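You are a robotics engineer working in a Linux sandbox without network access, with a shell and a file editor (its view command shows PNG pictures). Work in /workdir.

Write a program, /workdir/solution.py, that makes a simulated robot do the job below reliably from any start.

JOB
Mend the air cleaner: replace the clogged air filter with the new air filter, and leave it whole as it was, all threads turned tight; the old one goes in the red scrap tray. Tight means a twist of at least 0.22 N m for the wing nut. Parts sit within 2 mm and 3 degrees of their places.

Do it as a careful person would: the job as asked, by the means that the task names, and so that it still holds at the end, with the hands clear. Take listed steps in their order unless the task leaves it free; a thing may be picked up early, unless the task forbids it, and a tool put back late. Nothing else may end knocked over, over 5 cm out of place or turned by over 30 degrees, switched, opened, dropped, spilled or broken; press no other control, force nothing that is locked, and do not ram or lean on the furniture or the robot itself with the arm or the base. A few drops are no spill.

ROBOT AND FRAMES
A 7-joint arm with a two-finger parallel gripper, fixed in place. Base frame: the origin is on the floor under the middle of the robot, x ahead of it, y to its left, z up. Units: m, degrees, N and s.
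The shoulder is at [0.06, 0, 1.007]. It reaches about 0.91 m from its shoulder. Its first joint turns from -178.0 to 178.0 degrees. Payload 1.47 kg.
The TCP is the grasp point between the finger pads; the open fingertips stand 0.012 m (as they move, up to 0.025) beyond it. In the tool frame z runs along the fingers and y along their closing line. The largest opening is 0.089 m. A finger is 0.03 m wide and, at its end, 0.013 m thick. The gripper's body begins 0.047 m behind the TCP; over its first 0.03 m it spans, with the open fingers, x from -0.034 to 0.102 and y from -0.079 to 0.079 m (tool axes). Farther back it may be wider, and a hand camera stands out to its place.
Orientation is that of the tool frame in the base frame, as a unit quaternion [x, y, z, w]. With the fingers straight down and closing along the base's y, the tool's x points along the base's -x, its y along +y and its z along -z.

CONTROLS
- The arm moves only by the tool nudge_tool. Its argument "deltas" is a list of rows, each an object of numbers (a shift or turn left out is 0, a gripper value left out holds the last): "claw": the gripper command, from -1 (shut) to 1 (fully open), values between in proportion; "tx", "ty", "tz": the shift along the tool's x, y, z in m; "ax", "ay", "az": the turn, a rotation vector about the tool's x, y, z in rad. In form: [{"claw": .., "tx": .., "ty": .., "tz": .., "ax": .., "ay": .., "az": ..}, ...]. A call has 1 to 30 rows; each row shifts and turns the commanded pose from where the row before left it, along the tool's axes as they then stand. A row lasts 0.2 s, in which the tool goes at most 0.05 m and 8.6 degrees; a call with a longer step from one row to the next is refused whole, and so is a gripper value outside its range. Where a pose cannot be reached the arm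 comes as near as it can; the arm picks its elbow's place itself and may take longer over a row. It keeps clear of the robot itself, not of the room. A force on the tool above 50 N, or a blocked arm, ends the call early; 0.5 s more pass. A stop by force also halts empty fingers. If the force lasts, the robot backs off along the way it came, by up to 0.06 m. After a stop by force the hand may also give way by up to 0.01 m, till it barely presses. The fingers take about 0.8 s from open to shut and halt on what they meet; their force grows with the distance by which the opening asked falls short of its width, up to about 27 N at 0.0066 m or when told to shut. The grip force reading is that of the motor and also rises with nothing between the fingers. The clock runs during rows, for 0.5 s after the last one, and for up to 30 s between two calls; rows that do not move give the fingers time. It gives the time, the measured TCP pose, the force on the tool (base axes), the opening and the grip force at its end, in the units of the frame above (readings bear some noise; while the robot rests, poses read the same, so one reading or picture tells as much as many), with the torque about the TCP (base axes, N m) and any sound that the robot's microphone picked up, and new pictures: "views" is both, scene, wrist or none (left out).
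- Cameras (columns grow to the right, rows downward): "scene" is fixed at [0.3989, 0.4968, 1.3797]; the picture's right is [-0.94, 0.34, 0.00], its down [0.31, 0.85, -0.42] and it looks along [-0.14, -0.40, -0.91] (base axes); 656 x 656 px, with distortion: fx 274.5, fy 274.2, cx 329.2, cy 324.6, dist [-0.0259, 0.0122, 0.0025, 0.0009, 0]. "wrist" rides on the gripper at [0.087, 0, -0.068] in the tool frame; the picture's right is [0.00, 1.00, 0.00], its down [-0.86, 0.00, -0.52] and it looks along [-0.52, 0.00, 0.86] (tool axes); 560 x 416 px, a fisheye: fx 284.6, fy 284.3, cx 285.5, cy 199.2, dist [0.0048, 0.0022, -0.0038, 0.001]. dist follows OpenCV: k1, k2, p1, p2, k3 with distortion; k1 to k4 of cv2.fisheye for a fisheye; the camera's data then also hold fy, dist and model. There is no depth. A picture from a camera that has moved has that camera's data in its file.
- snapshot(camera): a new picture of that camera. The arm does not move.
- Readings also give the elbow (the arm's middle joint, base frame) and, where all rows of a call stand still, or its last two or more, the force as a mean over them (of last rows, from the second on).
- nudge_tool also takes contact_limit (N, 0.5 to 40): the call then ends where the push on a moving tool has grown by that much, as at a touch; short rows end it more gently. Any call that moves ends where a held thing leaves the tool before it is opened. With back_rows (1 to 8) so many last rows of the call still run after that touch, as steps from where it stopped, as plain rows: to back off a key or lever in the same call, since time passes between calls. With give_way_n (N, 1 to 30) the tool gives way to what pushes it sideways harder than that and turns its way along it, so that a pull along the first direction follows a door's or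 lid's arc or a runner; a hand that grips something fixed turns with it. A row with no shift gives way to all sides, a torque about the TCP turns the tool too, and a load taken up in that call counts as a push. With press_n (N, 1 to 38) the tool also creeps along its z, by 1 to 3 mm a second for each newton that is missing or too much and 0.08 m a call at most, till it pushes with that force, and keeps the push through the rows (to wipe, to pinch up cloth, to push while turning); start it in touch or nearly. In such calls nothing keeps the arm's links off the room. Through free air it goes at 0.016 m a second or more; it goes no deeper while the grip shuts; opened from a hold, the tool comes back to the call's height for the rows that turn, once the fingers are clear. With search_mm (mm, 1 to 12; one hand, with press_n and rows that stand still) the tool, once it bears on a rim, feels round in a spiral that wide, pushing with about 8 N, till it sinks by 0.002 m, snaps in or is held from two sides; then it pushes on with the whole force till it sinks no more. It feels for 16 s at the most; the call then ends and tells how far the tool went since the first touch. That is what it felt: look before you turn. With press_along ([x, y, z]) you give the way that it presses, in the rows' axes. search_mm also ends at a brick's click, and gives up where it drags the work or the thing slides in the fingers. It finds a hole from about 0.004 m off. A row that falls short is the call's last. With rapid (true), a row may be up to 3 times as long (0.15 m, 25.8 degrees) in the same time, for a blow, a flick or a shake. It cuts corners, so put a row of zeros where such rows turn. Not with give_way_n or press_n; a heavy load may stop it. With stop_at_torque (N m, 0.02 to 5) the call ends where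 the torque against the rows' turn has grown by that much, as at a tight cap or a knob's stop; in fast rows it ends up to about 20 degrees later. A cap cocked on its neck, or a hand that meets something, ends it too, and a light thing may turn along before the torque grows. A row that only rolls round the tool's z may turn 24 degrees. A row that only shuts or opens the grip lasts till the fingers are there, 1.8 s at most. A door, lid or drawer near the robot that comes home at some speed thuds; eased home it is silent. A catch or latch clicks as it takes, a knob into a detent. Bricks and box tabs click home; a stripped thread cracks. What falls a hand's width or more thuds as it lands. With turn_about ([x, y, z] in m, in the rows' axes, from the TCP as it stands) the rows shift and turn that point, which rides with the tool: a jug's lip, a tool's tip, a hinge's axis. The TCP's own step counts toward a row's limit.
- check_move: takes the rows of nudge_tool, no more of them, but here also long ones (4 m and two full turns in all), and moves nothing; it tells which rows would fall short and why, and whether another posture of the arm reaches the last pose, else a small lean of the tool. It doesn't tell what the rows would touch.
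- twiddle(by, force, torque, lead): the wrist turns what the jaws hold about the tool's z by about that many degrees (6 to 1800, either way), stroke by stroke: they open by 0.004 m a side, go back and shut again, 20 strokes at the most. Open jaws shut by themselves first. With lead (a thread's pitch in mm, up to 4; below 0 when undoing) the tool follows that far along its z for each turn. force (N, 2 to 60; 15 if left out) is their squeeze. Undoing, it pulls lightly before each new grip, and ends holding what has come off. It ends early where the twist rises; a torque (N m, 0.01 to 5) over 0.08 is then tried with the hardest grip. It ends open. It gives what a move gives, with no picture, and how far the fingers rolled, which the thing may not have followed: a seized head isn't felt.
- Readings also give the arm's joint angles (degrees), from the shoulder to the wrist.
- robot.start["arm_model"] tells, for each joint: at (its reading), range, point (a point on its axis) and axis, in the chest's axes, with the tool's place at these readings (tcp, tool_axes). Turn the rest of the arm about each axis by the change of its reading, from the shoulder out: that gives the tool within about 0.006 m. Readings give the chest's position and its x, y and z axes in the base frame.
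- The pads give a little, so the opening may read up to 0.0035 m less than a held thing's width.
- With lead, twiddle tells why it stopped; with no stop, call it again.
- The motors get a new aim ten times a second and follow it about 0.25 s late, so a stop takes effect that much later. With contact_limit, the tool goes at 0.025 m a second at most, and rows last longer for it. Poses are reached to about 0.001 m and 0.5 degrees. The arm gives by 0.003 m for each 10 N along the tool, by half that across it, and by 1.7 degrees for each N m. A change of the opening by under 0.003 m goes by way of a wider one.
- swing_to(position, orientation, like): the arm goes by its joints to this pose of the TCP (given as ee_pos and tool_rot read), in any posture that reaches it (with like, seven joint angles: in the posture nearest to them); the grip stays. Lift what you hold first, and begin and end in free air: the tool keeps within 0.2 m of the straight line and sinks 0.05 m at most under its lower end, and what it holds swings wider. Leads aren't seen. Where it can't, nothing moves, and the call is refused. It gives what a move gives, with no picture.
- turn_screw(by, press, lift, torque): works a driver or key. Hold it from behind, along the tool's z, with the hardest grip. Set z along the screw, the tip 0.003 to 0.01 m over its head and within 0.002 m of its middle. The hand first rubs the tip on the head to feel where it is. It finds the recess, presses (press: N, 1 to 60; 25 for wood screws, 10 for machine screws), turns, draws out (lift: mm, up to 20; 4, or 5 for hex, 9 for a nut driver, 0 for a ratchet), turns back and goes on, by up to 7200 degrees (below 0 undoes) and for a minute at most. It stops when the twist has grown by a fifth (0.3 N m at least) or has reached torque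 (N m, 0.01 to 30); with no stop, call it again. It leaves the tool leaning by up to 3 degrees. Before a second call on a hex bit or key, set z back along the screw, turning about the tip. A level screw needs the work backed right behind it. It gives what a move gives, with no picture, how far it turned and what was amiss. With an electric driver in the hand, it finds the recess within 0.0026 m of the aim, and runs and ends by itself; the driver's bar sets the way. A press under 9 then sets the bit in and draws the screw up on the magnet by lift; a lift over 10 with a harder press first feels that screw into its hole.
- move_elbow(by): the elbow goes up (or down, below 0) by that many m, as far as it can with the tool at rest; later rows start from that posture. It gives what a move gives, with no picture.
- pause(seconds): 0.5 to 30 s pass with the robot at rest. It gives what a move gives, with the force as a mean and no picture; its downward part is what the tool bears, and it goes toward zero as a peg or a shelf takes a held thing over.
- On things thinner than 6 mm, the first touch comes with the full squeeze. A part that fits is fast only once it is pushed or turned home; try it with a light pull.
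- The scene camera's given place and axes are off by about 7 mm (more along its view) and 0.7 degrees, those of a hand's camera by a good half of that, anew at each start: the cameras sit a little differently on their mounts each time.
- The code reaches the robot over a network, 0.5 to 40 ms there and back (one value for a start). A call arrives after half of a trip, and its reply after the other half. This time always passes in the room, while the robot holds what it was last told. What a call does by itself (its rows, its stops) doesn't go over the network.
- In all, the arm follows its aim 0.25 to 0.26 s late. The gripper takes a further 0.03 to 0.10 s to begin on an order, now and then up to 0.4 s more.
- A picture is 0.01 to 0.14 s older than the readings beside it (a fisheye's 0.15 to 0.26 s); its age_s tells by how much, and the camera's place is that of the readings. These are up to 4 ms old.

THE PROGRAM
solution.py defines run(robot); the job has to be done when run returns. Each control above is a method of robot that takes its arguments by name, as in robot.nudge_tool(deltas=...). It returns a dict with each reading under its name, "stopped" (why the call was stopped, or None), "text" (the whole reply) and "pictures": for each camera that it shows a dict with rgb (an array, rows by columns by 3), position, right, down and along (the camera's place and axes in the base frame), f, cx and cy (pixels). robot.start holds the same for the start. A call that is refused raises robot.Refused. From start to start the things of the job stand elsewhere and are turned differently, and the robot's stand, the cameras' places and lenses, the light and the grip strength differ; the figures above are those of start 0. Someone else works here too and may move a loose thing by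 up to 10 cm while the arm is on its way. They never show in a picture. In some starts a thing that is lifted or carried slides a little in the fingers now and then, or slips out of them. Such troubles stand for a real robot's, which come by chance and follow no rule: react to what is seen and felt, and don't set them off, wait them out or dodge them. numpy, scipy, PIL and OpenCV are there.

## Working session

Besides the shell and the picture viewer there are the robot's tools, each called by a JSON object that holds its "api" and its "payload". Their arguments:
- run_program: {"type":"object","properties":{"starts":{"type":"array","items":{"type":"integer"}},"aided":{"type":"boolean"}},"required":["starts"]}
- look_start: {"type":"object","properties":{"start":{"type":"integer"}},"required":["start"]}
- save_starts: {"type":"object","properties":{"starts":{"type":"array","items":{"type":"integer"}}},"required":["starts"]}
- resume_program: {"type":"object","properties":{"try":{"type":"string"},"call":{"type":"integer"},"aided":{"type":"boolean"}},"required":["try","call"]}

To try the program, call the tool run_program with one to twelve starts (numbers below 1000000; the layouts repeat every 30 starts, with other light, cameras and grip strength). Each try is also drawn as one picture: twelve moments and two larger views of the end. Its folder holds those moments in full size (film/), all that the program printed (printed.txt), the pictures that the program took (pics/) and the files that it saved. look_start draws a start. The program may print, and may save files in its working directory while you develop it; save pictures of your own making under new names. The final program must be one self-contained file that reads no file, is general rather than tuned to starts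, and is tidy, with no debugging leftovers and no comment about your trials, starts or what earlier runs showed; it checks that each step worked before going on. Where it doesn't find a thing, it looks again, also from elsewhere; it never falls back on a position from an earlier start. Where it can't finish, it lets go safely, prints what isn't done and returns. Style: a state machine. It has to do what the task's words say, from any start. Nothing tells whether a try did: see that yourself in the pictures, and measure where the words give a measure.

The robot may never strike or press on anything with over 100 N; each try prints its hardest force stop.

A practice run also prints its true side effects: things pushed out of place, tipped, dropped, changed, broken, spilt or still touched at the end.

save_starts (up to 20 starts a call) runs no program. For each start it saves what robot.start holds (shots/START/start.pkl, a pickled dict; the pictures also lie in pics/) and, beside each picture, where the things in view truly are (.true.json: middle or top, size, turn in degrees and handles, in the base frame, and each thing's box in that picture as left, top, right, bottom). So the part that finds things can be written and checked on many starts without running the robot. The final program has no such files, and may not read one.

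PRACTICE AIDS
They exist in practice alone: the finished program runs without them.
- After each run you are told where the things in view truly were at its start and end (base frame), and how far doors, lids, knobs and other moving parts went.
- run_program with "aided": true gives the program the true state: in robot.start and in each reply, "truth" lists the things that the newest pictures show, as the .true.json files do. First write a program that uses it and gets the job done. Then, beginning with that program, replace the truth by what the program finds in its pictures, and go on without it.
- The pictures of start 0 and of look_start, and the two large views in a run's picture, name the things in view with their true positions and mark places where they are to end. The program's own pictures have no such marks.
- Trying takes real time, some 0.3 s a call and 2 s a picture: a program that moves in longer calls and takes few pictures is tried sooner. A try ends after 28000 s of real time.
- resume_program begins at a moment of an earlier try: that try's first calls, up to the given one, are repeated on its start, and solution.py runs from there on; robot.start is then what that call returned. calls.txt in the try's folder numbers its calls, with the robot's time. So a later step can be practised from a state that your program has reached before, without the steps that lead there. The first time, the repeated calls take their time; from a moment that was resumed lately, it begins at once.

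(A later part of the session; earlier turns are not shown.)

View /tmp/m.png

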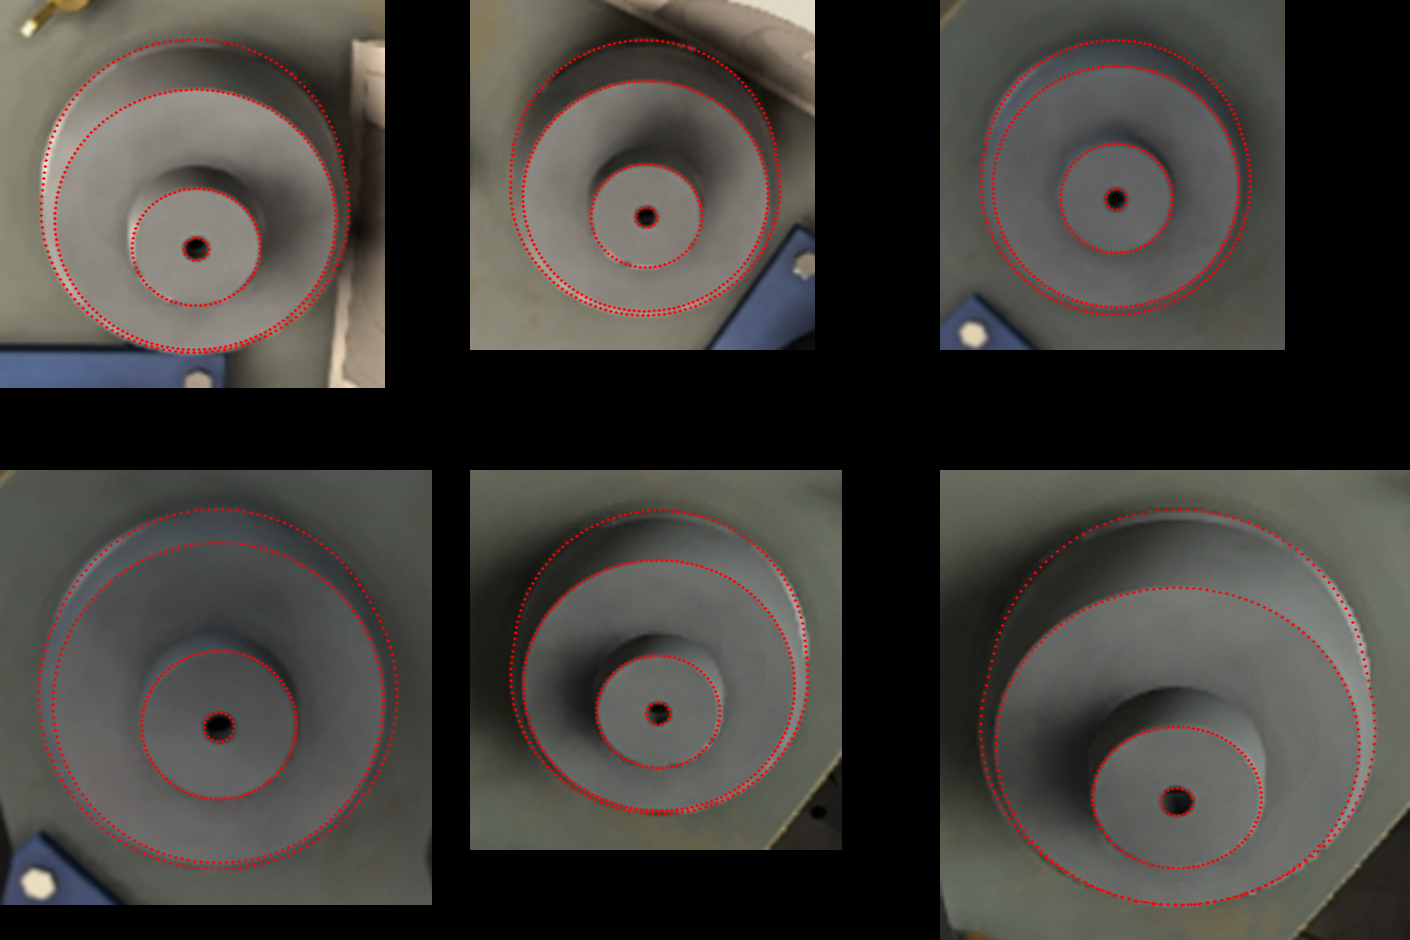

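```bash
cd /workdir; wc -l src/*.py dev/wrap.py; cat src/00_head.py src/10_geom.py
```

```text
   21 src/00_head.py
  167 src/10_geom.py
  111 src/15_fit.py
   28 src/17_parts.py
   87 src/20_find.py
   88 src/30_bench.py
  177 src/50_arm.py
  201 src/60_hands.py
  270 src/70_job.py
   36 dev/wrap.py
 1186 total
"""Replace the air cleaner's clogged filter with the new one and close the cleaner again."""

from collections import Counter, namedtuple
from functools import cached_property

import cv2
import numpy as np
from scipy import ndimage
from scipy.optimize import least_squares
from scipy.spatial.transform import Rotation

BENCH_Z = 0.74
TRAY_X, TRAY_Y, TRAY_H, TRAY_FLOOR = 0.0625, 0.08, 0.032, 0.744
PLATE_X, PLATE_Y, PLATE_H = 0.0755, 0.0645, 0.007
FILTER_R, FILTER_BORE, FILTER_H = 0.0285, 0.015, 0.07
COVER_R, KNOB_R, ROOF_H, COVER_H = 0.052, 0.019, 0.040, 0.055
HUB_R, HUB_H, WING_R, NUT_H = 0.0072, 0.0098, 0.0188, 0.018
FILTER_SEAT, COVER_SEAT, NUT_SEAT, NUT_START = 0.754, 0.787, 0.842, 0.848
PITCH = 0.001
TIGHT = 0.38
CARRY_Z = 0.94
# ---------------------------------------------------------------- geometry

UP = np.array([0.0, 0.0, 1.0])


def wrap(deg, period=360.0):
    return (deg + period / 2) % period - period / 2


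def heading(deg):
    return np.array([np.cos(np.radians(deg)), np.sin(np.radians(deg)), 0.0])


def azimuth(v):
    return float(np.degrees(np.arctan2(v[1], v[0])))


def turn(axis, deg):
    return Rotation.from_rotvec(np.asarray(axis, float) * np.radians(deg)).as_matrix()


def at(xy, z):
    return np.array([xy[0], xy[1], z], float)


def flat(a, b):
    return float(np.hypot(a[0] - b[0], a[1] - b[1]))


def down(az, lean=0.0):
    """Fingers down, the hand's camera toward azimuth az; lean tips the fingers toward that side."""
    x = heading(az)
    return np.column_stack([x, np.cross(-UP, x), -UP]) @ turn([0, 1, 0], lean)


def ring(radius, z, n=48):
    """Points and tangents of a circle about the z axis."""
    t = np.linspace(0, 2 * np.pi, n, endpoint=False)
    return (np.column_stack([radius * np.cos(t), radius * np.sin(t), np.full(n, z)]),
            np.column_stack([-np.sin(t), np.cos(t), np.zeros(n)]))


class View:
    """A picture and its camera; mount is a correction (shift, rotation vector) in the camera's axes."""

    def __init__(self, picture, mount=None, fingers=()):
        self.picture = picture
        self.rgb = np.asarray(picture["rgb"], np.float32)
        self.focal = np.array([picture["f"], picture.get("fy", picture["f"])], float)
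        self.middle = np.array([picture["cx"], picture["cy"]], float)
        self.dist = np.asarray(picture.get("dist", np.zeros(5)), float)
        self.fisheye = picture.get("model") == "fisheye"
        self.given = Rotation.from_matrix(np.column_stack([picture[k] for k in ("right", "down", "along")])).as_matrix()
        self.fingers = list(fingers)
        self.remount(np.zeros(6) if mount is None else mount)

    def remount(self, mount):
        self.origin = np.asarray(self.picture["position"], float) + self.given @ mount[:3]
        self.axes = self.given @ Rotation.from_rotvec(mount[3:]).as_matrix()

    def project(self, points):
        q = (np.asarray(points, float) - self.origin) @ self.axes
        k = self.dist
        if self.fisheye:
            r = np.hypot(q[..., 0], q[..., 1]) + 1e-12
            t = np.minimum(np.arctan2(r, q[..., 2]), 1.6)
            s = t * t
            xy = q[..., :2] * (t * (1 + s * (k[0] + s * (k[1] + s * (k[2] + s * k[3])))) / r)[..., None]
        else:
            a, b = np.moveaxis(np.clip(q[..., :2] / np.maximum(q[..., 2:], 1e-6), -3, 3), -1, 0)
            s = a * a + b * b
            g = 1 + s * (k[0] + s * (k[1] + s * k[4]))
            xy = np.stack([a * g + 2 * k[2] * a * b + k[3] * (s + 2 * a * a),
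                           b * g + k[2] * (s + 2 * b * b) + 2 * k[3] * a * b], -1)
        return xy * self.focal + self.middle

    def inside(self, uv, margin=2):
        h, w = self.rgb.shape[:2]
        return ((uv[..., 0] > margin) & (uv[..., 0] < w - 1 - margin)
                & (uv[..., 1] > margin) & (uv[..., 1] < h - 1 - margin))

    def shows(self, points, hiders=()):
        """Which of the points lie in the picture, clear of the hand and of the hiders."""
        seen = self.inside(self.project(points))
        for solid in self.fingers + list(hiders):
            seen[seen] = ~covered(self, points[seen], solid)
        return seen

    def sample(self, image, points):
        return pick(image, self.project(points))

    @cached_property
    def tint(self):
        """Red and blue against green, as logarithms, which shade leaves unchanged."""
        log = np.log(cv2.GaussianBlur(self.rgb, (0, 0), 0.8) + 8.0)
        return np.dstack([log[..., 0] - log[..., 1], log[..., 2] - log[..., 1]])

    @cached_property
    def light(self):
        return np.log(cv2.GaussianBlur(self.rgb.mean(2), (0, 0), 0.6) + 8.0)

    @cached_property
    def red(self):
        return ramp(self.tint[..., 0] - 0.5 * np.abs(self.tint[..., 1]), 0.3, 0.5)

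    @cached_property
    def blue(self):
        return ramp(self.tint[..., 1] - 0.5 * self.tint[..., 0], 0.2, 0.45)

    @cached_property
    def brass(self):
        return ramp(0.5 * self.tint[..., 0] - self.tint[..., 1], 0.4, 0.7)

    def blend(self, weights):
        """A mix of the channels over the brightness around."""
        around = cv2.GaussianBlur(self.rgb.mean(2), (0, 0), 6.0) + 10.0
        return cv2.GaussianBlur(self.rgb @ np.float32(weights), (0, 0), 0.6) / around

    @cached_property
    def blueness(self):
        return self.blend([-0.6, -0.4, 1.0])

    @cached_property
    def warmth(self):
        return self.blend([0.7, 0.3, -1.0])

    @cached_property
    def redness(self):
        return self.blend([1.0, -0.8, -0.2])

    @cached_property
    def shades(self):
        """Brightness and blueness together, for edges between dull colours."""
        return np.dstack([self.blend([0.33, 0.33, 0.33]), 3 * self.blueness])


def ramp(values, low, high):
    return np.clip((values - low) / (high - low), 0, 1).astype(np.float32)


def pick(image, uv):
    """Bilinear samples of an image at an array of pixel places; zero outside of it."""
    uv = np.asarray(uv, np.float32)
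    count = uv.size // 2
    padded = np.zeros((-(-count // 1024) * 1024, 2), np.float32)
    padded[:count] = uv.reshape(-1, 2)
    out = cv2.remap(image, padded.reshape(-1, 1024, 2), None, cv2.INTER_LINEAR)
    return out.reshape(-1, *image.shape[2:])[:count].reshape(uv.shape[:-1] + image.shape[2:])


class Grid:
    """A level grid of cells about a middle, with its columns along azimuth yaw."""

    def __init__(self, middle, half, cell, yaw=0.0):
        self.middle, self.cell, self.rot = at(middle, 0), cell, turn(UP, yaw)
        self.half = int(round(half / cell))
        steps = np.arange(-self.half, self.half + 1) * cell
        self.x, self.y = np.meshgrid(steps, steps)

    def points(self, z):
        return np.dstack([self.x, self.y, np.full_like(self.x, z)]) @ self.rot.T + self.middle

    def place(self, column, row, z):
        return self.rot @ [(column - self.half) * self.cell, (row - self.half) * self.cell, z] + self.middle

    def index(self, points):
        return ((np.asarray(points) - self.middle) @ self.rot)[..., :2] / self.cell + self.half
```

```bash
cd /workdir; cat src/15_fit.py src/17_parts.py src/20_find.py src/30_bench.py
```

```text
# ---------------------------------------------------------------- outlines

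def box(x, y, z):
    return np.array([(a, b, c) for a in x for b in y for c in z], float)


def turned(*profile):
    """The corners of a round solid from its (radius, height) pairs."""
    return np.vstack([ring(radius, z)[0] for radius, z in profile])


def hull(view, solid):
    """The corners of a convex solid that make its outline, and their places in a pinhole picture."""
    q = (solid - view.origin) @ view.axes
    xy = q[:, :2] / np.maximum(q[:, 2:], 1e-3)
    order = cv2.convexHull((xy * 1000).astype(np.float32), returnPoints=False)[:, 0]
    return solid[order], xy[order]


def covered(view, points, solid):
    q = (points - view.origin) @ view.axes
    xy = q[:, :2] / np.maximum(q[:, 2:], 1e-3)
    corners = hull(view, solid)[1]
    side, to = np.roll(corners, -1, 0) - corners, xy[:, None] - corners
    return (side[:, 0] * to[..., 1] - side[:, 1] * to[..., 0] > 0).all(1)


def outline(view, solids, hiders=(), spacing=2.0):
    """Points and tangents of the outline of a group of convex solids, where no hider covers it."""
    points, tangents = [], []
    for solid in solids:
        corners = hull(view, solid)[0]
        corners = np.vstack([corners, corners[:1]])
        run = np.r_[0, np.cumsum(np.linalg.norm(np.diff(view.project(corners), axis=0), axis=1) + 1e-9)]
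        stops = np.linspace(0, run[-1], int(np.clip(run[-1] / spacing, 8, 160)), endpoint=False) + 0.01
        side = np.searchsorted(run, stops) - 1
        along = corners[side + 1] - corners[side]
        here = corners[side] + along * ((stops - run[side]) / np.diff(run)[side])[:, None]
        keep = view.inside(view.project(here), 8)
        for other in [s for s in solids if s is not solid] + list(hiders):
            keep &= ~covered(view, here, other)
        points.append(here[keep])
        tangents.append(along[keep] / np.linalg.norm(along[keep], axis=1, keepdims=True))
    return np.vstack(points), np.vstack(tangents)


def edge_marks(view, image, points, tangents, reach):
    """The steepest fall of the image across each outline point: pixel, outward normal, steepness.

    In an image of several channels any change counts as a fall.
    """
    uv = view.project(points)
    along = view.project(points + 1e-4 * tangents) - uv
    along /= np.linalg.norm(along, axis=1, keepdims=True) + 1e-12
    normal = along[:, ::-1] * [1, -1]
    steps = np.arange(-reach - 1.0, reach + 1.25, 0.5)
    across = uv[:, None] + normal[:, None] * steps[:, None]
    profile = sum(pick(image, across + side * along[:, None]) for side in (-1, 0, 1)) / 3
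    fall = profile[:, :-2] - profile[:, 2:]
    fall = np.linalg.norm(fall, axis=2) if fall.ndim == 3 else fall
    best = np.argmax((fall * (1 - 0.4 * (steps[1:-1] / (reach + 0.5)) ** 2))[:, 1:-1], 1) + 1
    before, peak, after = (fall[np.arange(len(best)), best + k] for k in (-1, 0, 1))
    shift = np.clip(0.5 * (before - after) / np.minimum(before - 2 * peak + after, -1e-6), -1, 1)
    return uv + normal * (steps[best + 1] + 0.5 * shift)[:, None], normal, np.maximum(peak, 0)


def fit(place, sights, guess, spread, reaches):
    """Fits the outlines of parts to their pictures; gives the values and the share of the outlines that agrees.

    sights are (view, part) pairs, a part being a tuple of traces; place(values, view, part) gives the part's turn and shift.
    """
    guess, spread = np.asarray(guess, float), np.asarray(spread, float)
    scaled = np.zeros(len(guess))

    def misses(scaled, marks):
        for view, part, local, uv, normal, weight in marks:
            rot, shift = place(guess + scaled * spread, view, part)
            yield ((view.project(local @ rot.T + shift) - uv) * normal).sum(1), weight

    def cost(scaled, marks, scale):
        terms = [weight * np.sign(miss) * scale * np.sqrt(np.log1p((miss / scale) ** 2))
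                 for miss, weight in misses(scaled, marks)]
        return np.concatenate(terms + [scaled])

    for reach in reaches:
        marks = []
        for view, part in sights:
            rot, shift = place(guess + scaled * spread, view, part)
            for trace in part:
                points, tangents = trace.seen(view, rot, shift)
                if len(points):
                    uv, normal, steep = edge_marks(view, getattr(view, trace.image), points, tangents, reach)
                    marks.append((view, part, (points - shift) @ rot, uv, normal, np.minimum(steep / 0.12, 1)))
        if not marks:
            return guess, 0.0
        scaled = least_squares(cost, scaled, args=(marks, max(reach / 4, 0.5)), method="lm", max_nfev=12 * len(guess)).x
    miss, weight = (np.concatenate(column) for column in zip(*misses(scaled, marks)))
    return guess + scaled * spread, float(np.mean((np.abs(miss) < 1.0) & (weight > 0.4)))


class Trace:
    """The common outline of some convex solids, as it shows in one of a view's images."""

    def __init__(self, image, solids, hiders=()):
        self.image, self.solids, self.hiders = image, solids, hiders

    def seen(self, view, rot, shift):
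        solids, hiders = ([solid @ rot.T + shift for solid in group] for group in (self.solids, self.hiders))
        return outline(view, solids, hiders + view.fingers)


WING = np.array([(x, y, z) for y in (-0.00175, 0.00175)
                 for x, z in ((0.006, 0.0015), (0.0183, 0.011), (WING_R, 0.0168), (0.0136, NUT_H), (0.006, 0.0092))])
NUT_SOLIDS = [turned((HUB_R - 0.0002, 0), (HUB_R, HUB_H)), WING, WING * [-1, -1, 1]]
DOME = turned((COVER_R, 0), (COVER_R, 0.006), (0.048, 0.033), (0.0425, ROOF_H))
KNOB = turned((KNOB_R + 0.001, ROOF_H), (KNOB_R - 0.001, COVER_H))
HOUSING = [turned((0.055, 0.005), (0.055, 0.06), (0.046, 0.088)), turned((0.022, 0.088), (0.022, 0.121)),
           box((-0.016, 0.016), (0.04, 0.085), (0.005, 0.04))]
TRAY = box((-TRAY_X, TRAY_X), (-TRAY_Y, TRAY_Y), (0, TRAY_H))
SLAB = box((-PLATE_X, PLATE_X), (-PLATE_Y, PLATE_Y), (0, PLATE_H))
BARREL = turned((FILTER_R, 0), (FILTER_R, FILTER_H))

PLATE = (Trace("blueness", [SLAB], HOUSING),)
NUT = (Trace("warmth", NUT_SOLIDS),)
COVER = (Trace("shades", [DOME, KNOB]),
         Trace("shades", [turned((0.0425, ROOF_H))], [KNOB]),
         Trace("shades", [turned((KNOB_R - 0.001, COVER_H))]),
         Trace("shades", [turned((0.0035, COVER_H))]))
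FILTER = (Trace("redness", [turned((FILTER_R, FILTER_H - 0.004), (FILTER_R, FILTER_H))]),
          Trace("redness", [turned((FILTER_R, 0), (FILTER_R, 0.004))], [turned((FILTER_R, 0.004), (FILTER_R, FILTER_H))]))

# grip is the height over the part's foot at which the pads take it, depth that place's way beyond the TCP.
Kind = namedtuple("Kind", "name traces solids width opening grip depth")
WING_NUT = Kind("wing nut", NUT, [turned((WING_R, 0), (WING_R, NUT_H))], 0.0035, 0.008, 0.0150, 0.020)
LID = Kind("cover", COVER, [DOME, KNOB], 0.037, 0.060, 0.048, 0.018)
NEW_FILTER = Kind("new filter", FILTER, [BARREL], 0.0567, 0.076, 0.061, 0.010)
OLD_FILTER = NEW_FILTER._replace(name="clogged filter", opening=0.072)


# ---------------------------------------------------------------- finding things

def peaks(view, votes, z, middle, half, cell, shape, yaws=(0.0,), count=3, apart=0.03):
    """The best places of a flat shape at height z, as (score, place, yaw).

    votes is an image from 0 to 1; shape(x, y) gives masks, each with the weight of its mean vote.
    """
    grid, stencil = Grid(middle, half, cell), Grid((0, 0), 0.125, cell)
    points = grid.points(z)
    level = view.sample(votes, points) * view.shows(points)
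    scores = []
    for yaw in yaws:
        local = stencil.points(0.0) @ turn(UP, yaw)
        kernel = sum(weight * mask / mask.sum() for weight, mask in shape(local[..., 0], local[..., 1]))
        scores.append(cv2.filter2D(level.astype(np.float32), -1, kernel, borderType=cv2.BORDER_CONSTANT))
    best, which = np.max(scores, 0), np.argmax(scores, 0)
    found = []
    for _ in range(count):
        row, column = np.unravel_index(np.argmax(best), best.shape)
        found.append((float(best[row, column]), grid.place(column, row, BENCH_Z), float(yaws[which[row, column]])))
        best[np.hypot(grid.x - grid.x[row, column], grid.y - grid.y[row, column]) < apart] = -1
    return found


def tray_shape(x, y):
    out = np.maximum(abs(x) - TRAY_X, abs(y) - TRAY_Y)
    return (1.0, out < 0), (-0.6, (out > 0.003) & (out < 0.02))


def plate_shape(x, y):
    out = np.maximum(abs(x) - PLATE_X, abs(y) - PLATE_Y)
    return (1.0, (out < 0) & (out > -0.015)), (-1.0, (out > 0) & (out < 0.015)), (-0.3, np.hypot(x, y) < 0.03)


def ring_shape(x, y):
    r = np.hypot(x, y)
    return (1.0, (r > FILTER_BORE) & (r < FILTER_R)), (-0.5, r < FILTER_BORE - 0.003), (-0.5, abs(r - FILTER_R - 0.005) < 0.004)


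def cover_shape(x, y):
    r = np.hypot(x, y)
    return (1.0, r < COVER_R), (-0.8, abs(r - COVER_R - 0.012) < 0.008)


def nut_shape(x, y):
    r = np.hypot(x, y)
    return (1.0, (r < HUB_R) | (r < WING_R) & (abs(y) < 0.003)), (-1.5, abs(r - WING_R - 0.009) < 0.004)


def find_trays(view, middle, half, count=1):
    return peaks(view, view.red, BENCH_Z + TRAY_H - 0.004, middle, half, 0.005, tray_shape, np.arange(0, 180, 6.0), count, 0.15)


def standing(z):
    return lambda values, view, part: (turn(UP, values[2]), at(values, z))


def best_standing(view, part, guesses, z, least):
    """Of the guesses (x, y, yaw), refined, the one whose outline agrees best, if by at least that share."""
    fits = [fit(standing(z), [(view, part)], guess, [0.01, 0.01, 15], (8, 4, 2)) for guess in guesses]
    pose, agrees = max(fits, key=lambda f: f[1], default=(None, 0.0))
    return pose if agrees >= least else None


def find_cleaner(view, tray):
    """The cleaner's place and yaw, with its plate's long side toward the tray."""
    guesses = []
    for _, place, yaw in peaks(view, view.blue, BENCH_Z + PLATE_H, tray, 0.4, 0.003, plate_shape, np.arange(0, 180, 4.0)):
        toward = azimuth(tray - place)
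        if 0.12 < flat(place, tray) < 0.34:
            guesses += [[place[0], place[1], toward + wrap(yaw + side - toward, 180)] for side in (0, 90)]
    return best_standing(view, PLATE, guesses, BENCH_Z, 0.5)


def find_part(kind, view, bench, around, half):
    """The place and yaw of a part that stands on the bench near a point, or None."""
    if kind is WING_NUT:
        spots = peaks(view, view.brass, BENCH_Z + HUB_H, around, half, 0.002, nut_shape, np.arange(0, 180, 15.0))
    elif kind is LID:
        grey = ramp(bench.tint(view)[..., 1], 0.05, 0.11) * (1 - view.blue)
        spots = peaks(view, grey, BENCH_Z + 0.025, around, half, 0.003, cover_shape)
    else:
        spots = peaks(view, view.red, BENCH_Z + FILTER_H, around, half, 0.002, ring_shape)
    guesses = [[place[0], place[1], yaw] for score, place, yaw in spots if score > 0.25 and bench.holds(place)]
    return best_standing(view, kind.traces, guesses, BENCH_Z, 0.5)


# ---------------------------------------------------------------- the bench

class Bench:
    """A chart of the bench around the cleaner: where it is bare, and what stands in the hand's way."""

    CELL = 0.005
    BOARD_SLOPE, BOARD_H, STRANGER_H = 2.0, 0.27, 0.135

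    def __init__(self, axis, yaw):
        self.grid = Grid(axis, 0.48, self.CELL, yaw)
        self.points = self.grid.points(BENCH_Z)
        self.like, self.unlike = np.zeros((2, *self.grid.x.shape))
        self.things = {}
        self.put("cleaner", [SLAB] + HOUSING, [axis[0], axis[1], yaw], BENCH_Z)

    def put(self, name, solids, pose, z):
        self.things[name] = [solid @ turn(UP, pose[2]).T + at(pose, z) for solid in solids]

    def solids(self, but=None):
        return [solid for name, solids in self.things.items() if name != but for solid in solids]

    def tint(self, view):
        """The picture's tint, counted from that of the bench."""
        x, y = self.grid.x, self.grid.y
        known = self.bare() if self.like.any() else (np.hypot(x, y) < 0.14) & (y < 0.06)
        points = self.points[known]
        points = points[view.shows(points, self.solids())]
        tint = cv2.GaussianBlur(view.tint, (0, 0), 1.5)
        return tint - np.median(view.sample(tint, points) if len(points) else tint.reshape(-1, 2), 0)

    def chart(self, views):
        tints = [self.tint(view) for view in views]
        self.like, self.unlike = np.zeros((2, *self.grid.x.shape))
        for view, tint in zip(views, tints):
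            seen = view.shows(self.points, self.solids())
            seen &= np.linalg.norm(view.project(self.points) - view.middle, axis=-1) < 0.95 * view.focal[0]
            red, blue = np.moveaxis(view.sample(tint, self.points), -1, 0)
            like = (abs(red + 0.8 * blue) < 0.04 + 0.1 * np.maximum(red - blue, 0)) & (abs(red - blue - 0.12) < 0.2)
            self.like += seen & like
            self.unlike += seen & ~like

    def bare(self):
        bare = ndimage.median_filter(self.like > 0.7 * self.unlike, 3)
        labels = ndimage.label(ndimage.binary_opening(bare, iterations=2))[0]
        return ndimage.binary_propagation(labels == np.argmax(np.bincount(labels[labels > 0])), mask=bare)

    def top(self):
        """The cells of the bench's top, bare or not."""
        cells = np.argwhere(self.bare())[:, ::-1].astype(np.int32)
        return cv2.fillConvexPoly(np.zeros(self.like.shape, np.uint8), cv2.convexHull(cells), 1) > 0

    def holds(self, place):
        """Whether a place lies on the open bench."""
        near = ndimage.distance_transform_edt(~self.bare()) * self.CELL < 0.045
        return pick((near & self.top()).astype(np.float32), self.grid.index(place)) > 0.5

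    def heights(self, but=None):
        """How high things stand in each cell. Unknown ground behind the cleaner counts as a leaning board."""
        unknown = ndimage.binary_opening((self.unlike > 0) & ~self.bare(), iterations=2)
        behind = unknown & (self.grid.y > 0.07)
        stranger = ndimage.binary_dilation(unknown & self.top() & (self.grid.x < -0.3), iterations=5)
        heights = np.minimum(ndimage.distance_transform_edt(behind) * self.CELL * self.BOARD_SLOPE, self.BOARD_H)
        heights = np.maximum(heights, stranger * self.STRANGER_H)
        for solid in self.solids(but):
            corners = cv2.convexHull(np.round(self.grid.index(solid) * 16).astype(np.int32))
            mask = cv2.fillConvexPoly(np.zeros(heights.shape, np.uint8), corners, 1, shift=4)
            heights = np.maximum(heights, mask * (solid[:, 2].max() - BENCH_Z))
        return heights

    def room(self, but=None):
        """A function that gives the distance of points from the nearest thing."""
        levels = (np.arange(60) + 0.5) * self.CELL
        distance = (ndimage.distance_transform_edt(levels > self.heights(but)[..., None]) - 0.5) * self.CELL

        def measure(points):
            cells = np.concatenate([self.grid.index(points)[..., ::-1], (points[..., 2:] - BENCH_Z) / self.CELL - 0.5], -1)
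            return ndimage.map_coordinates(distance, np.moveaxis(cells, -1, 0), order=1, mode="nearest")
        return measure

    def free_spots(self, radius, but=None):
        """Places where a disc of that radius stands on bare bench, and the margin around it at each."""
        free = self.bare() & (self.heights(but) == 0)
        margin = (ndimage.distance_transform_edt(free) - 0.5) * self.CELL - radius
        near = (np.hypot(self.grid.x, self.grid.y) < 0.3) & (self.grid.y < 0.08)
        chosen = ((margin > 0.003) & near)[::2, ::2]
        return self.points[::2, ::2][chosen], margin[::2, ::2][chosen]
```

```bash
cd /workdir; cat src/50_arm.py src/60_hands.py
```

```text
# ---------------------------------------------------------------- the arm

FULL_GAP = 0.089
WRIST_BACK, WRIST_SIDE = 0.247, 0.076
EASY_SPAN, FULL_SPAN = 0.620, 0.634
MAX_ROLL = 145.0


class Trouble(Exception):
    """A step did not work as planned."""


def tips(gap):
    """How far the fingertips stand beyond the TCP."""
    return float(np.interp(gap, [0.0, 0.04, 0.06, FULL_GAP], [0.0245, 0.024, 0.021, 0.012]))


def hand_points(gap):
    """Points on the underside of the hand, in the tool's axes."""
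    body = box(np.linspace(-0.034, 0.102, 7), np.linspace(-0.079, 0.079, 7), [-0.047])
    fingers = [box((-0.015, 0.015), (-gap / 2 - out, gap / 2 + out), [z]) for out, z in ((0.013, 0.022), (0.018, 0.0), (0.04, -0.025))]
    return np.vstack([body, box([0.12], (-0.03, 0.03), [-0.06]), ring(0.06, -0.13, 8)[0], ring(0.06, -0.2, 8)[0], *fingers])


class Arm:
    """Moves given as a point, the azimuth of the camera's side of the hand, and a lean toward that side."""

    def __init__(self, robot):
        self.robot = robot
        self.now = robot.start
        self.mount = np.zeros(6)
        self.shoulder = np.array(robot.start["chest position"]) + robot.start["arm_model"]["point"][1]

    @property
    def pos(self):
        return np.array(self.now["ee_pos"], float)

    @property
    def rot(self):
        return Rotation.from_quat(self.now["tool_rot"]).as_matrix()

    @property
    def az(self):
        return azimuth(self.rot[:, 1]) + 90.0

    @property
    def lean(self):
        return float(np.degrees(np.arcsin(self.rot[2, 0])))

    @property
    def gap(self):
        return self.now["finger_gap"]

    def bearing(self, point):
        v = np.asarray(point)[..., :2] - self.shoulder[:2]
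        return np.degrees(np.arctan2(v[..., 1], v[..., 0]))

    def roll_at(self, point, az):
        """About the reading of the last joint in this pose."""
        return wrap(self.bearing(point) - az)

    def span(self, point, az, lean):
        """How far the wrist is from the shoulder in this pose."""
        axis = down(az, lean)[:, 2]
        v = self.shoulder - (point - axis * WRIST_BACK)
        along = v @ axis
        return np.hypot(along, np.linalg.norm(v - along[..., None] * axis, axis=-1) - WRIST_SIDE)

    def least_lean(self, point, az):
        leans = sorted(np.arange(-30.0, 31.0, 2.0), key=abs)
        return min(leans, key=lambda lean: max(self.span(point, az, lean), FULL_SPAN))

    def within_reach(self, point, az, lean):
        """The point, drawn toward the shoulder as far as the arm needs."""
        for _ in range(100):
            if self.span(point, az, lean) <= FULL_SPAN:
                break
            point = point - 0.003 * heading(self.bearing(point))
        return point

    def call(self, control, **arguments):
        self.now = getattr(self.robot, control)(**arguments)
        return self.now["stopped"]

    def rows(self, rows, **options):
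        for first in range(0, len(rows), 30):
            stopped = self.call("nudge_tool", deltas=rows[first:first + 30], **options)
            if stopped:
                return stopped
        return None

    def turn_to(self, point, az):
        """The change of azimuth to this pose that keeps the last joint in its range."""
        roll = self.roll_at(self.pos, self.az)
        roll += 360 * round((self.now["joint angles"][6] - roll) / 360)
        if abs(wrap(az - self.az)) < 8:
            return wrap(az - self.az)
        return wrap(self.bearing(point) - self.bearing(self.pos)) - (self.roll_at(point, az) - roll)

    def line(self, point, az, lean, step):
        start, az0, lean0, change = self.pos, self.az, self.lean, self.turn_to(point, az)
        count = int(max(np.linalg.norm(point - start) / step, np.hypot(change, lean - lean0) / 7.5)) + 1
        rows, here, rot = [], start, self.rot
        for part in np.arange(1, count + 1) / count:
            there, aim = start + (point - start) * part, down(az0 + change * part, lean0 + (lean - lean0) * part)
            values = np.r_[rot.T @ (there - here), Rotation.from_matrix(rot.T @ aim).as_rotvec()]
            rows.append(dict(zip(("tx", "ty", "tz", "ax", "ay", "az"), map(float, values))))
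            here, rot = there, aim
        return rows

    def go(self, point, az=None, lean=None, step=0.03):
        """Goes in a straight line through free air."""
        az, lean = self.az if az is None else az, self.lean if lean is None else lean
        for _ in range(2):
            stopped = self.rows(self.line(point, az, lean, step) + [{}] * 2)
            if stopped:
                raise Trouble(stopped)
            if np.linalg.norm(self.pos - point) < 0.006 and abs(wrap(self.az - az)) < 3:
                return
        raise Trouble("the arm fell short of its aim")

    def settle(self, point, az, lean, within=0.0004):
        for _ in range(4):
            if np.linalg.norm(self.pos - point) < within and max(abs(wrap(self.az - az)), abs(self.lean - lean)) < 0.6:
                return
            self.go(point, az, lean)

    def feel(self, point, az, lean, force, step=0.002):
        """Goes slowly toward a point and tells whether it met something on the way."""
        stopped = self.rows(self.line(point, az, lean, step), contact_limit=force)
        if stopped and "left the tool" in stopped:
            raise Trouble(stopped)
        return bool(stopped)

    def roll(self, deg, step=22.5, **options):
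        """Rolls the hand, clockwise from above."""
        count = int(np.ceil(abs(deg) / step))
        return self.rows([{"az": float(np.radians(deg) / count)}] * count + [{}], **options)

    def swing(self, point, az, lean):
        """Goes by the joints into a posture with the elbow up."""
        like = [self.bearing(point), 10, 0, 85, 0, 85, self.roll_at(point, az)]
        stopped = self.call("swing_to", position=[float(v) for v in point], like=[float(v) for v in like],
                            orientation=[float(v) for v in Rotation.from_matrix(down(az, lean)).as_quat()])
        if stopped:
            raise Trouble(stopped)

    def open(self, gap):
        self.rows([{"claw": 2 * gap / FULL_GAP - 1}, {}])

    def shut(self):
        self.rows([{"claw": -1.0}, {}, {}])

    def weight(self):
        """The mean downward force on the tool at rest."""
        self.call("pause", seconds=0.5)
        return -self.now.get("mean force", self.now["contact_force"])[2]

    def twist(self):
        """The mean torque against a clockwise roll."""
        readings = []
        for _ in range(4):
            self.call("pause", seconds=0.5)
            readings.append(self.now["ft_torque"][2])
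        return float(np.mean(readings))

    def look(self):
        """A picture of the hand's camera, taken once the arm is at rest."""
        self.call("nudge_tool", deltas=[{}], views="wrist")
        half = self.gap / 2
        hand = [box((-0.04, 0.05), (-0.08, 0.08), (-0.06, -0.047))]
        for side in (-1, 1):
            hand.append(box((-0.016, 0.016), (side * (half - 0.001), side * (half + 0.016)), (-0.03, tips(self.gap) + 0.001)))
            hand.append(box((-0.02, 0.02), (side * (half + 0.004), side * (half + 0.04)), (-0.047, -0.018)))
        return View(self.now["pictures"]["wrist"], self.mount, [solid @ self.rot.T + self.pos for solid in hand])


# ---------------------------------------------------------------- handling the parts

# A part in the fingers: its foot in the tool's axes, and the hand's lean at which it is upright.
Hold = namedtuple("Hold", "kind foot lean")
AZIMUTHS = np.arange(0.0, 360.0, 15.0)
LEANS = (0, 5, -5, 10, -10, 15, 20, 25, 30)
SEARCH = [np.zeros(3)] + [radius * heading(deg) for radius, gap in ((0.0015, 60), (0.003, 45)) for deg in range(0, 360, gap)]


def grasp_offset(kind, az, lean):
    """From a standing part's foot to the TCP that grasps it."""
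    return UP * (kind.grip + 0.015 * abs(np.sin(np.radians(lean)))) - kind.depth * down(az, lean)[:, 2]


class Handler:
    """Finds, picks, carries, sets down and inserts the parts around the cleaner."""

    def __init__(self, arm, axis, bench):
        self.arm, self.axis, self.bench = arm, axis, bench
        self.last = {}
        self.hold = None

    def note(self, kind, pose):
        self.last[kind.name] = pose
        self.bench.put(kind.name, kind.solids, pose, BENCH_Z)

    def stance(self, kind, feet, bonus=0.0, azimuths=AZIMUTHS, but=None):
        """Of these places and azimuths, the one that leaves the hand most room with least lean: foot, az, lean."""
        arm, room, hand = self.arm, self.bench.room(but or kind.name), hand_points(kind.opening)
        over, bonus = self.axis + UP * CARRY_Z, np.broadcast_to(bonus, len(feet))
        best = (-np.inf, None)
        for lean in LEANS:
            for az in azimuths:
                tcp = feet + grasp_offset(kind, az, lean)
                roll = arm.roll_at(tcp, az)
                score = bonus - 0.00003 * abs(roll) - abs(lean) * (0.01 if kind is WING_NUT else 0.0006)
                fine = (abs(roll) <= MAX_ROLL) & (arm.span(tcp, az, lean) <= EASY_SPAN) & (score + 0.049 > best[0])
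                if kind is not WING_NUT:
                    fine &= (abs(arm.roll_at(over, az)) <= MAX_ROLL) & (abs(arm.roll_at(over, az) - roll) < 90)
                    fine &= arm.span(over, az, lean) <= FULL_SPAN
                if fine.any():
                    clear = room(tcp[fine][:, None] + hand @ down(az, lean).T).min(1)
                    score = score[fine] + np.minimum(clear, 0.025) + 3 * np.minimum(clear, 0.008)
                    if score.max() > best[0]:
                        best = (score.max(), (feet[fine][np.argmax(score)], az, lean))
        if best[1] is None:
            raise Trouble(f"the hand cannot get at a place for the {kind.name}")
        return best[1]

    def parking(self, kind, azimuths=AZIMUTHS):
        spots, margins = self.bench.free_spots(abs(kind.solids[0][:, 0]).max(), kind.name)
        if not len(spots):
            raise Trouble(f"no room for the {kind.name}")
        far = np.linalg.norm((spots - self.axis)[:, :2], axis=1)
        return self.stance(kind, spots, np.minimum(margins, 0.02) - 0.04 * far, azimuths)

    def rise(self):
        arm = self.arm
        if arm.pos[2] < CARRY_Z - 0.04:
            arm.go(arm.pos + 0.03 * UP, step=0.015)
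        if arm.pos[2] < CARRY_Z - 0.005:
            arm.go(arm.within_reach(at(arm.pos, CARRY_Z), arm.az, arm.lean))

    def travel(self, point, az, lean):
        """Goes up, across and down to a point. Wide turns are made over the cleaner, where there is room."""
        arm = self.arm
        if flat(point, arm.pos) > 0.015 or abs(arm.turn_to(point, az)) > 25 or abs(lean - arm.lean) > 3:
            self.rise()
            if abs(arm.turn_to(point, az)) > 25:
                over = at(self.axis, CARRY_Z)
                if flat(arm.pos, over) > 0.03:
                    arm.go(arm.within_reach(over, arm.az, arm.lean))
                arm.go(arm.within_reach(over, az, lean), az, lean)
            arm.go(arm.within_reach(at(point, max(CARRY_Z, point[2])), az, lean), az, lean)
        arm.go(point, az, lean)

    def view_from(self, place, z):
        """A picture from over a place, the hand turned the way that has room."""
        _, az, lean = self.stance(NEW_FILTER, at(place, z - FILTER_H)[None])
        self.travel(self.arm.within_reach(at(place, z), az, lean), az, lean)
        return self.arm.look()

    def locate(self, kind):
        """Looks for a part over the place where it last stood, then over the rest of the bench."""
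        along = self.bench.grid.rot[:, 0]
        places = [self.last[kind.name]] if kind.name in self.last else []
        for place in places + [self.axis + shift * along for shift in (-0.12, 0.0, -0.22, 0.15)]:
            pose = find_part(kind, self.view_from(place, CARRY_Z + 0.01), self.bench, place, 0.25)
            if pose is not None:
                self.note(kind, pose)
                return pose
        raise Trouble(f"the {kind.name} is not in sight")

    def pick(self, kind):
        """Picks a part off the bench, looking again on the way down."""
        arm = self.arm
        pose = self.last[kind.name] if kind.name in self.last else self.locate(kind)
        for _ in range(5):
            azimuths = pose[2] + np.array([0.0, 180.0]) if kind is WING_NUT else AZIMUTHS
            foot, az, lean = self.stance(kind, at(pose, BENCH_Z)[None], azimuths=azimuths)
            for height in (0.11, 0.045):
                self.travel(arm.within_reach(foot + grasp_offset(kind, az, lean) + height * UP, az, lean), az, lean)
                seen = find_part(kind, arm.look(), self.bench, pose, 0.15)
                if seen is None:
                    pose = self.locate(kind)
                    break
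                turned_by = abs(wrap(seen[2] - az, 180)) if kind is WING_NUT else 0
                moved, pose, foot = flat(seen, pose), seen, at(seen, BENCH_Z)
                self.note(kind, pose)
                if moved > 0.012 or turned_by > 12:
                    break
                az += wrap(pose[2] - az, 180) if kind is WING_NUT else 0
            else:
                self.grasp(kind, foot, az, lean)
                del self.bench.things[kind.name]
                return
        raise Trouble(f"the {kind.name} does not stay in place")

    def grasp(self, kind, foot, az, lean):
        arm = self.arm
        tcp = foot + grasp_offset(kind, az, lean)
        self.travel(tcp + 0.04 * UP, az, lean)
        arm.open(max(kind.opening, 0.016))
        arm.settle(tcp + 0.028 * UP, az, lean, 0.0008)
        if arm.feel(tcp, az, lean, 3.0, step=0.004):
            raise Trouble(f"the fingers struck something at the {kind.name}")
        arm.settle(tcp, az, lean)
        arm.shut()
        if abs(arm.gap - kind.width) > min(0.004, 0.6 * kind.width):
            raise Trouble(f"the fingers did not close on the {kind.name}")
        self.hold = Hold(kind, arm.rot.T @ (foot - arm.pos) * [1, 0, 1], arm.lean)

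    def lift(self):
        """Draws the held part straight up and checks that it came along."""
        arm = self.arm
        if arm.feel(arm.pos + 0.015 * UP, arm.az, arm.lean, 10.0, step=0.004):
            raise Trouble(f"the {self.hold.kind.name} does not come free")
        self.rise()
        self.check_hold()

    def check_hold(self):
        """Makes sure that the part is still in the fingers, and measures how it sits there."""
        arm, (kind, foot, lean) = self.arm, self.hold
        view = arm.look()
        if arm.gap < kind.width - min(0.006, 0.6 * kind.width):
            raise Trouble(f"the {kind.name} slipped out of the fingers")
        if kind in (OLD_FILTER, WING_NUT):
            return

        def place(values, *_):
            return arm.rot @ down(0, values[3]).T, arm.pos + arm.rot @ values[:3]

        values, agrees = fit(place, [(view, kind.traces)], [*foot, lean], [0.004, 0.001, 0.004, 4], (10, 6, 3, 2))
        if agrees > 0.5:
            self.hold = Hold(kind, values[:3], values[3])

    def tcp_for(self, foot, az):
        return foot - down(az, self.hold.lean) @ self.hold.foot

    def foot(self):
        return self.arm.pos + self.arm.rot @ self.hold.foot

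    def carry(self, foot, az):
        self.travel(self.tcp_for(foot, az), az, self.hold.lean)
        self.check_hold()

    def release(self):
        self.arm.open(max(self.hold.kind.opening, 0.02))
        self.hold = None
        self.rise()

    def set_down(self, foot, az):
        self.carry(foot + 0.03 * UP, az)
        if not self.arm.feel(self.tcp_for(foot - 0.006 * UP, az), az, self.hold.lean, 2.0):
            raise Trouble(f"the {self.hold.kind.name} did not touch down")
        if self.foot()[2] > foot[2] + 0.015:
            raise Trouble(f"something is in the way of the {self.hold.kind.name}")
        self.release()

    def park(self, foot, az):
        kind = self.hold.kind
        self.set_down(foot, az)
        self.note(kind, np.array([foot[0], foot[1], az]))

    def insert(self, seat):
        """Lowers the held part over the stud to its seat, feeling round for the way in, and lets go."""
        arm, az, name = self.arm, self.arm.az, self.hold.kind.name
        self.carry(at(self.axis, NUT_START + 0.02), az)
        if arm.feel(self.tcp_for(at(self.axis, seat + 0.028), az), az, self.hold.lean, 4.0, step=0.005):
            raise Trouble(f"the {name} caught on the stud")
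        for offset in SEARCH:
            self.check_hold()
            arm.settle(self.tcp_for(at(self.axis + offset, seat + 0.024), az), az, self.hold.lean)
            arm.feel(self.tcp_for(at(self.axis + offset, seat - 0.004), az), az, self.hold.lean, 4.0)
            self.check_hold()
            if self.foot()[2] < seat + 0.003:
                return self.release()
            arm.go(arm.pos + 0.012 * UP)
        raise Trouble(f"the {name} does not go down on its seat")
```

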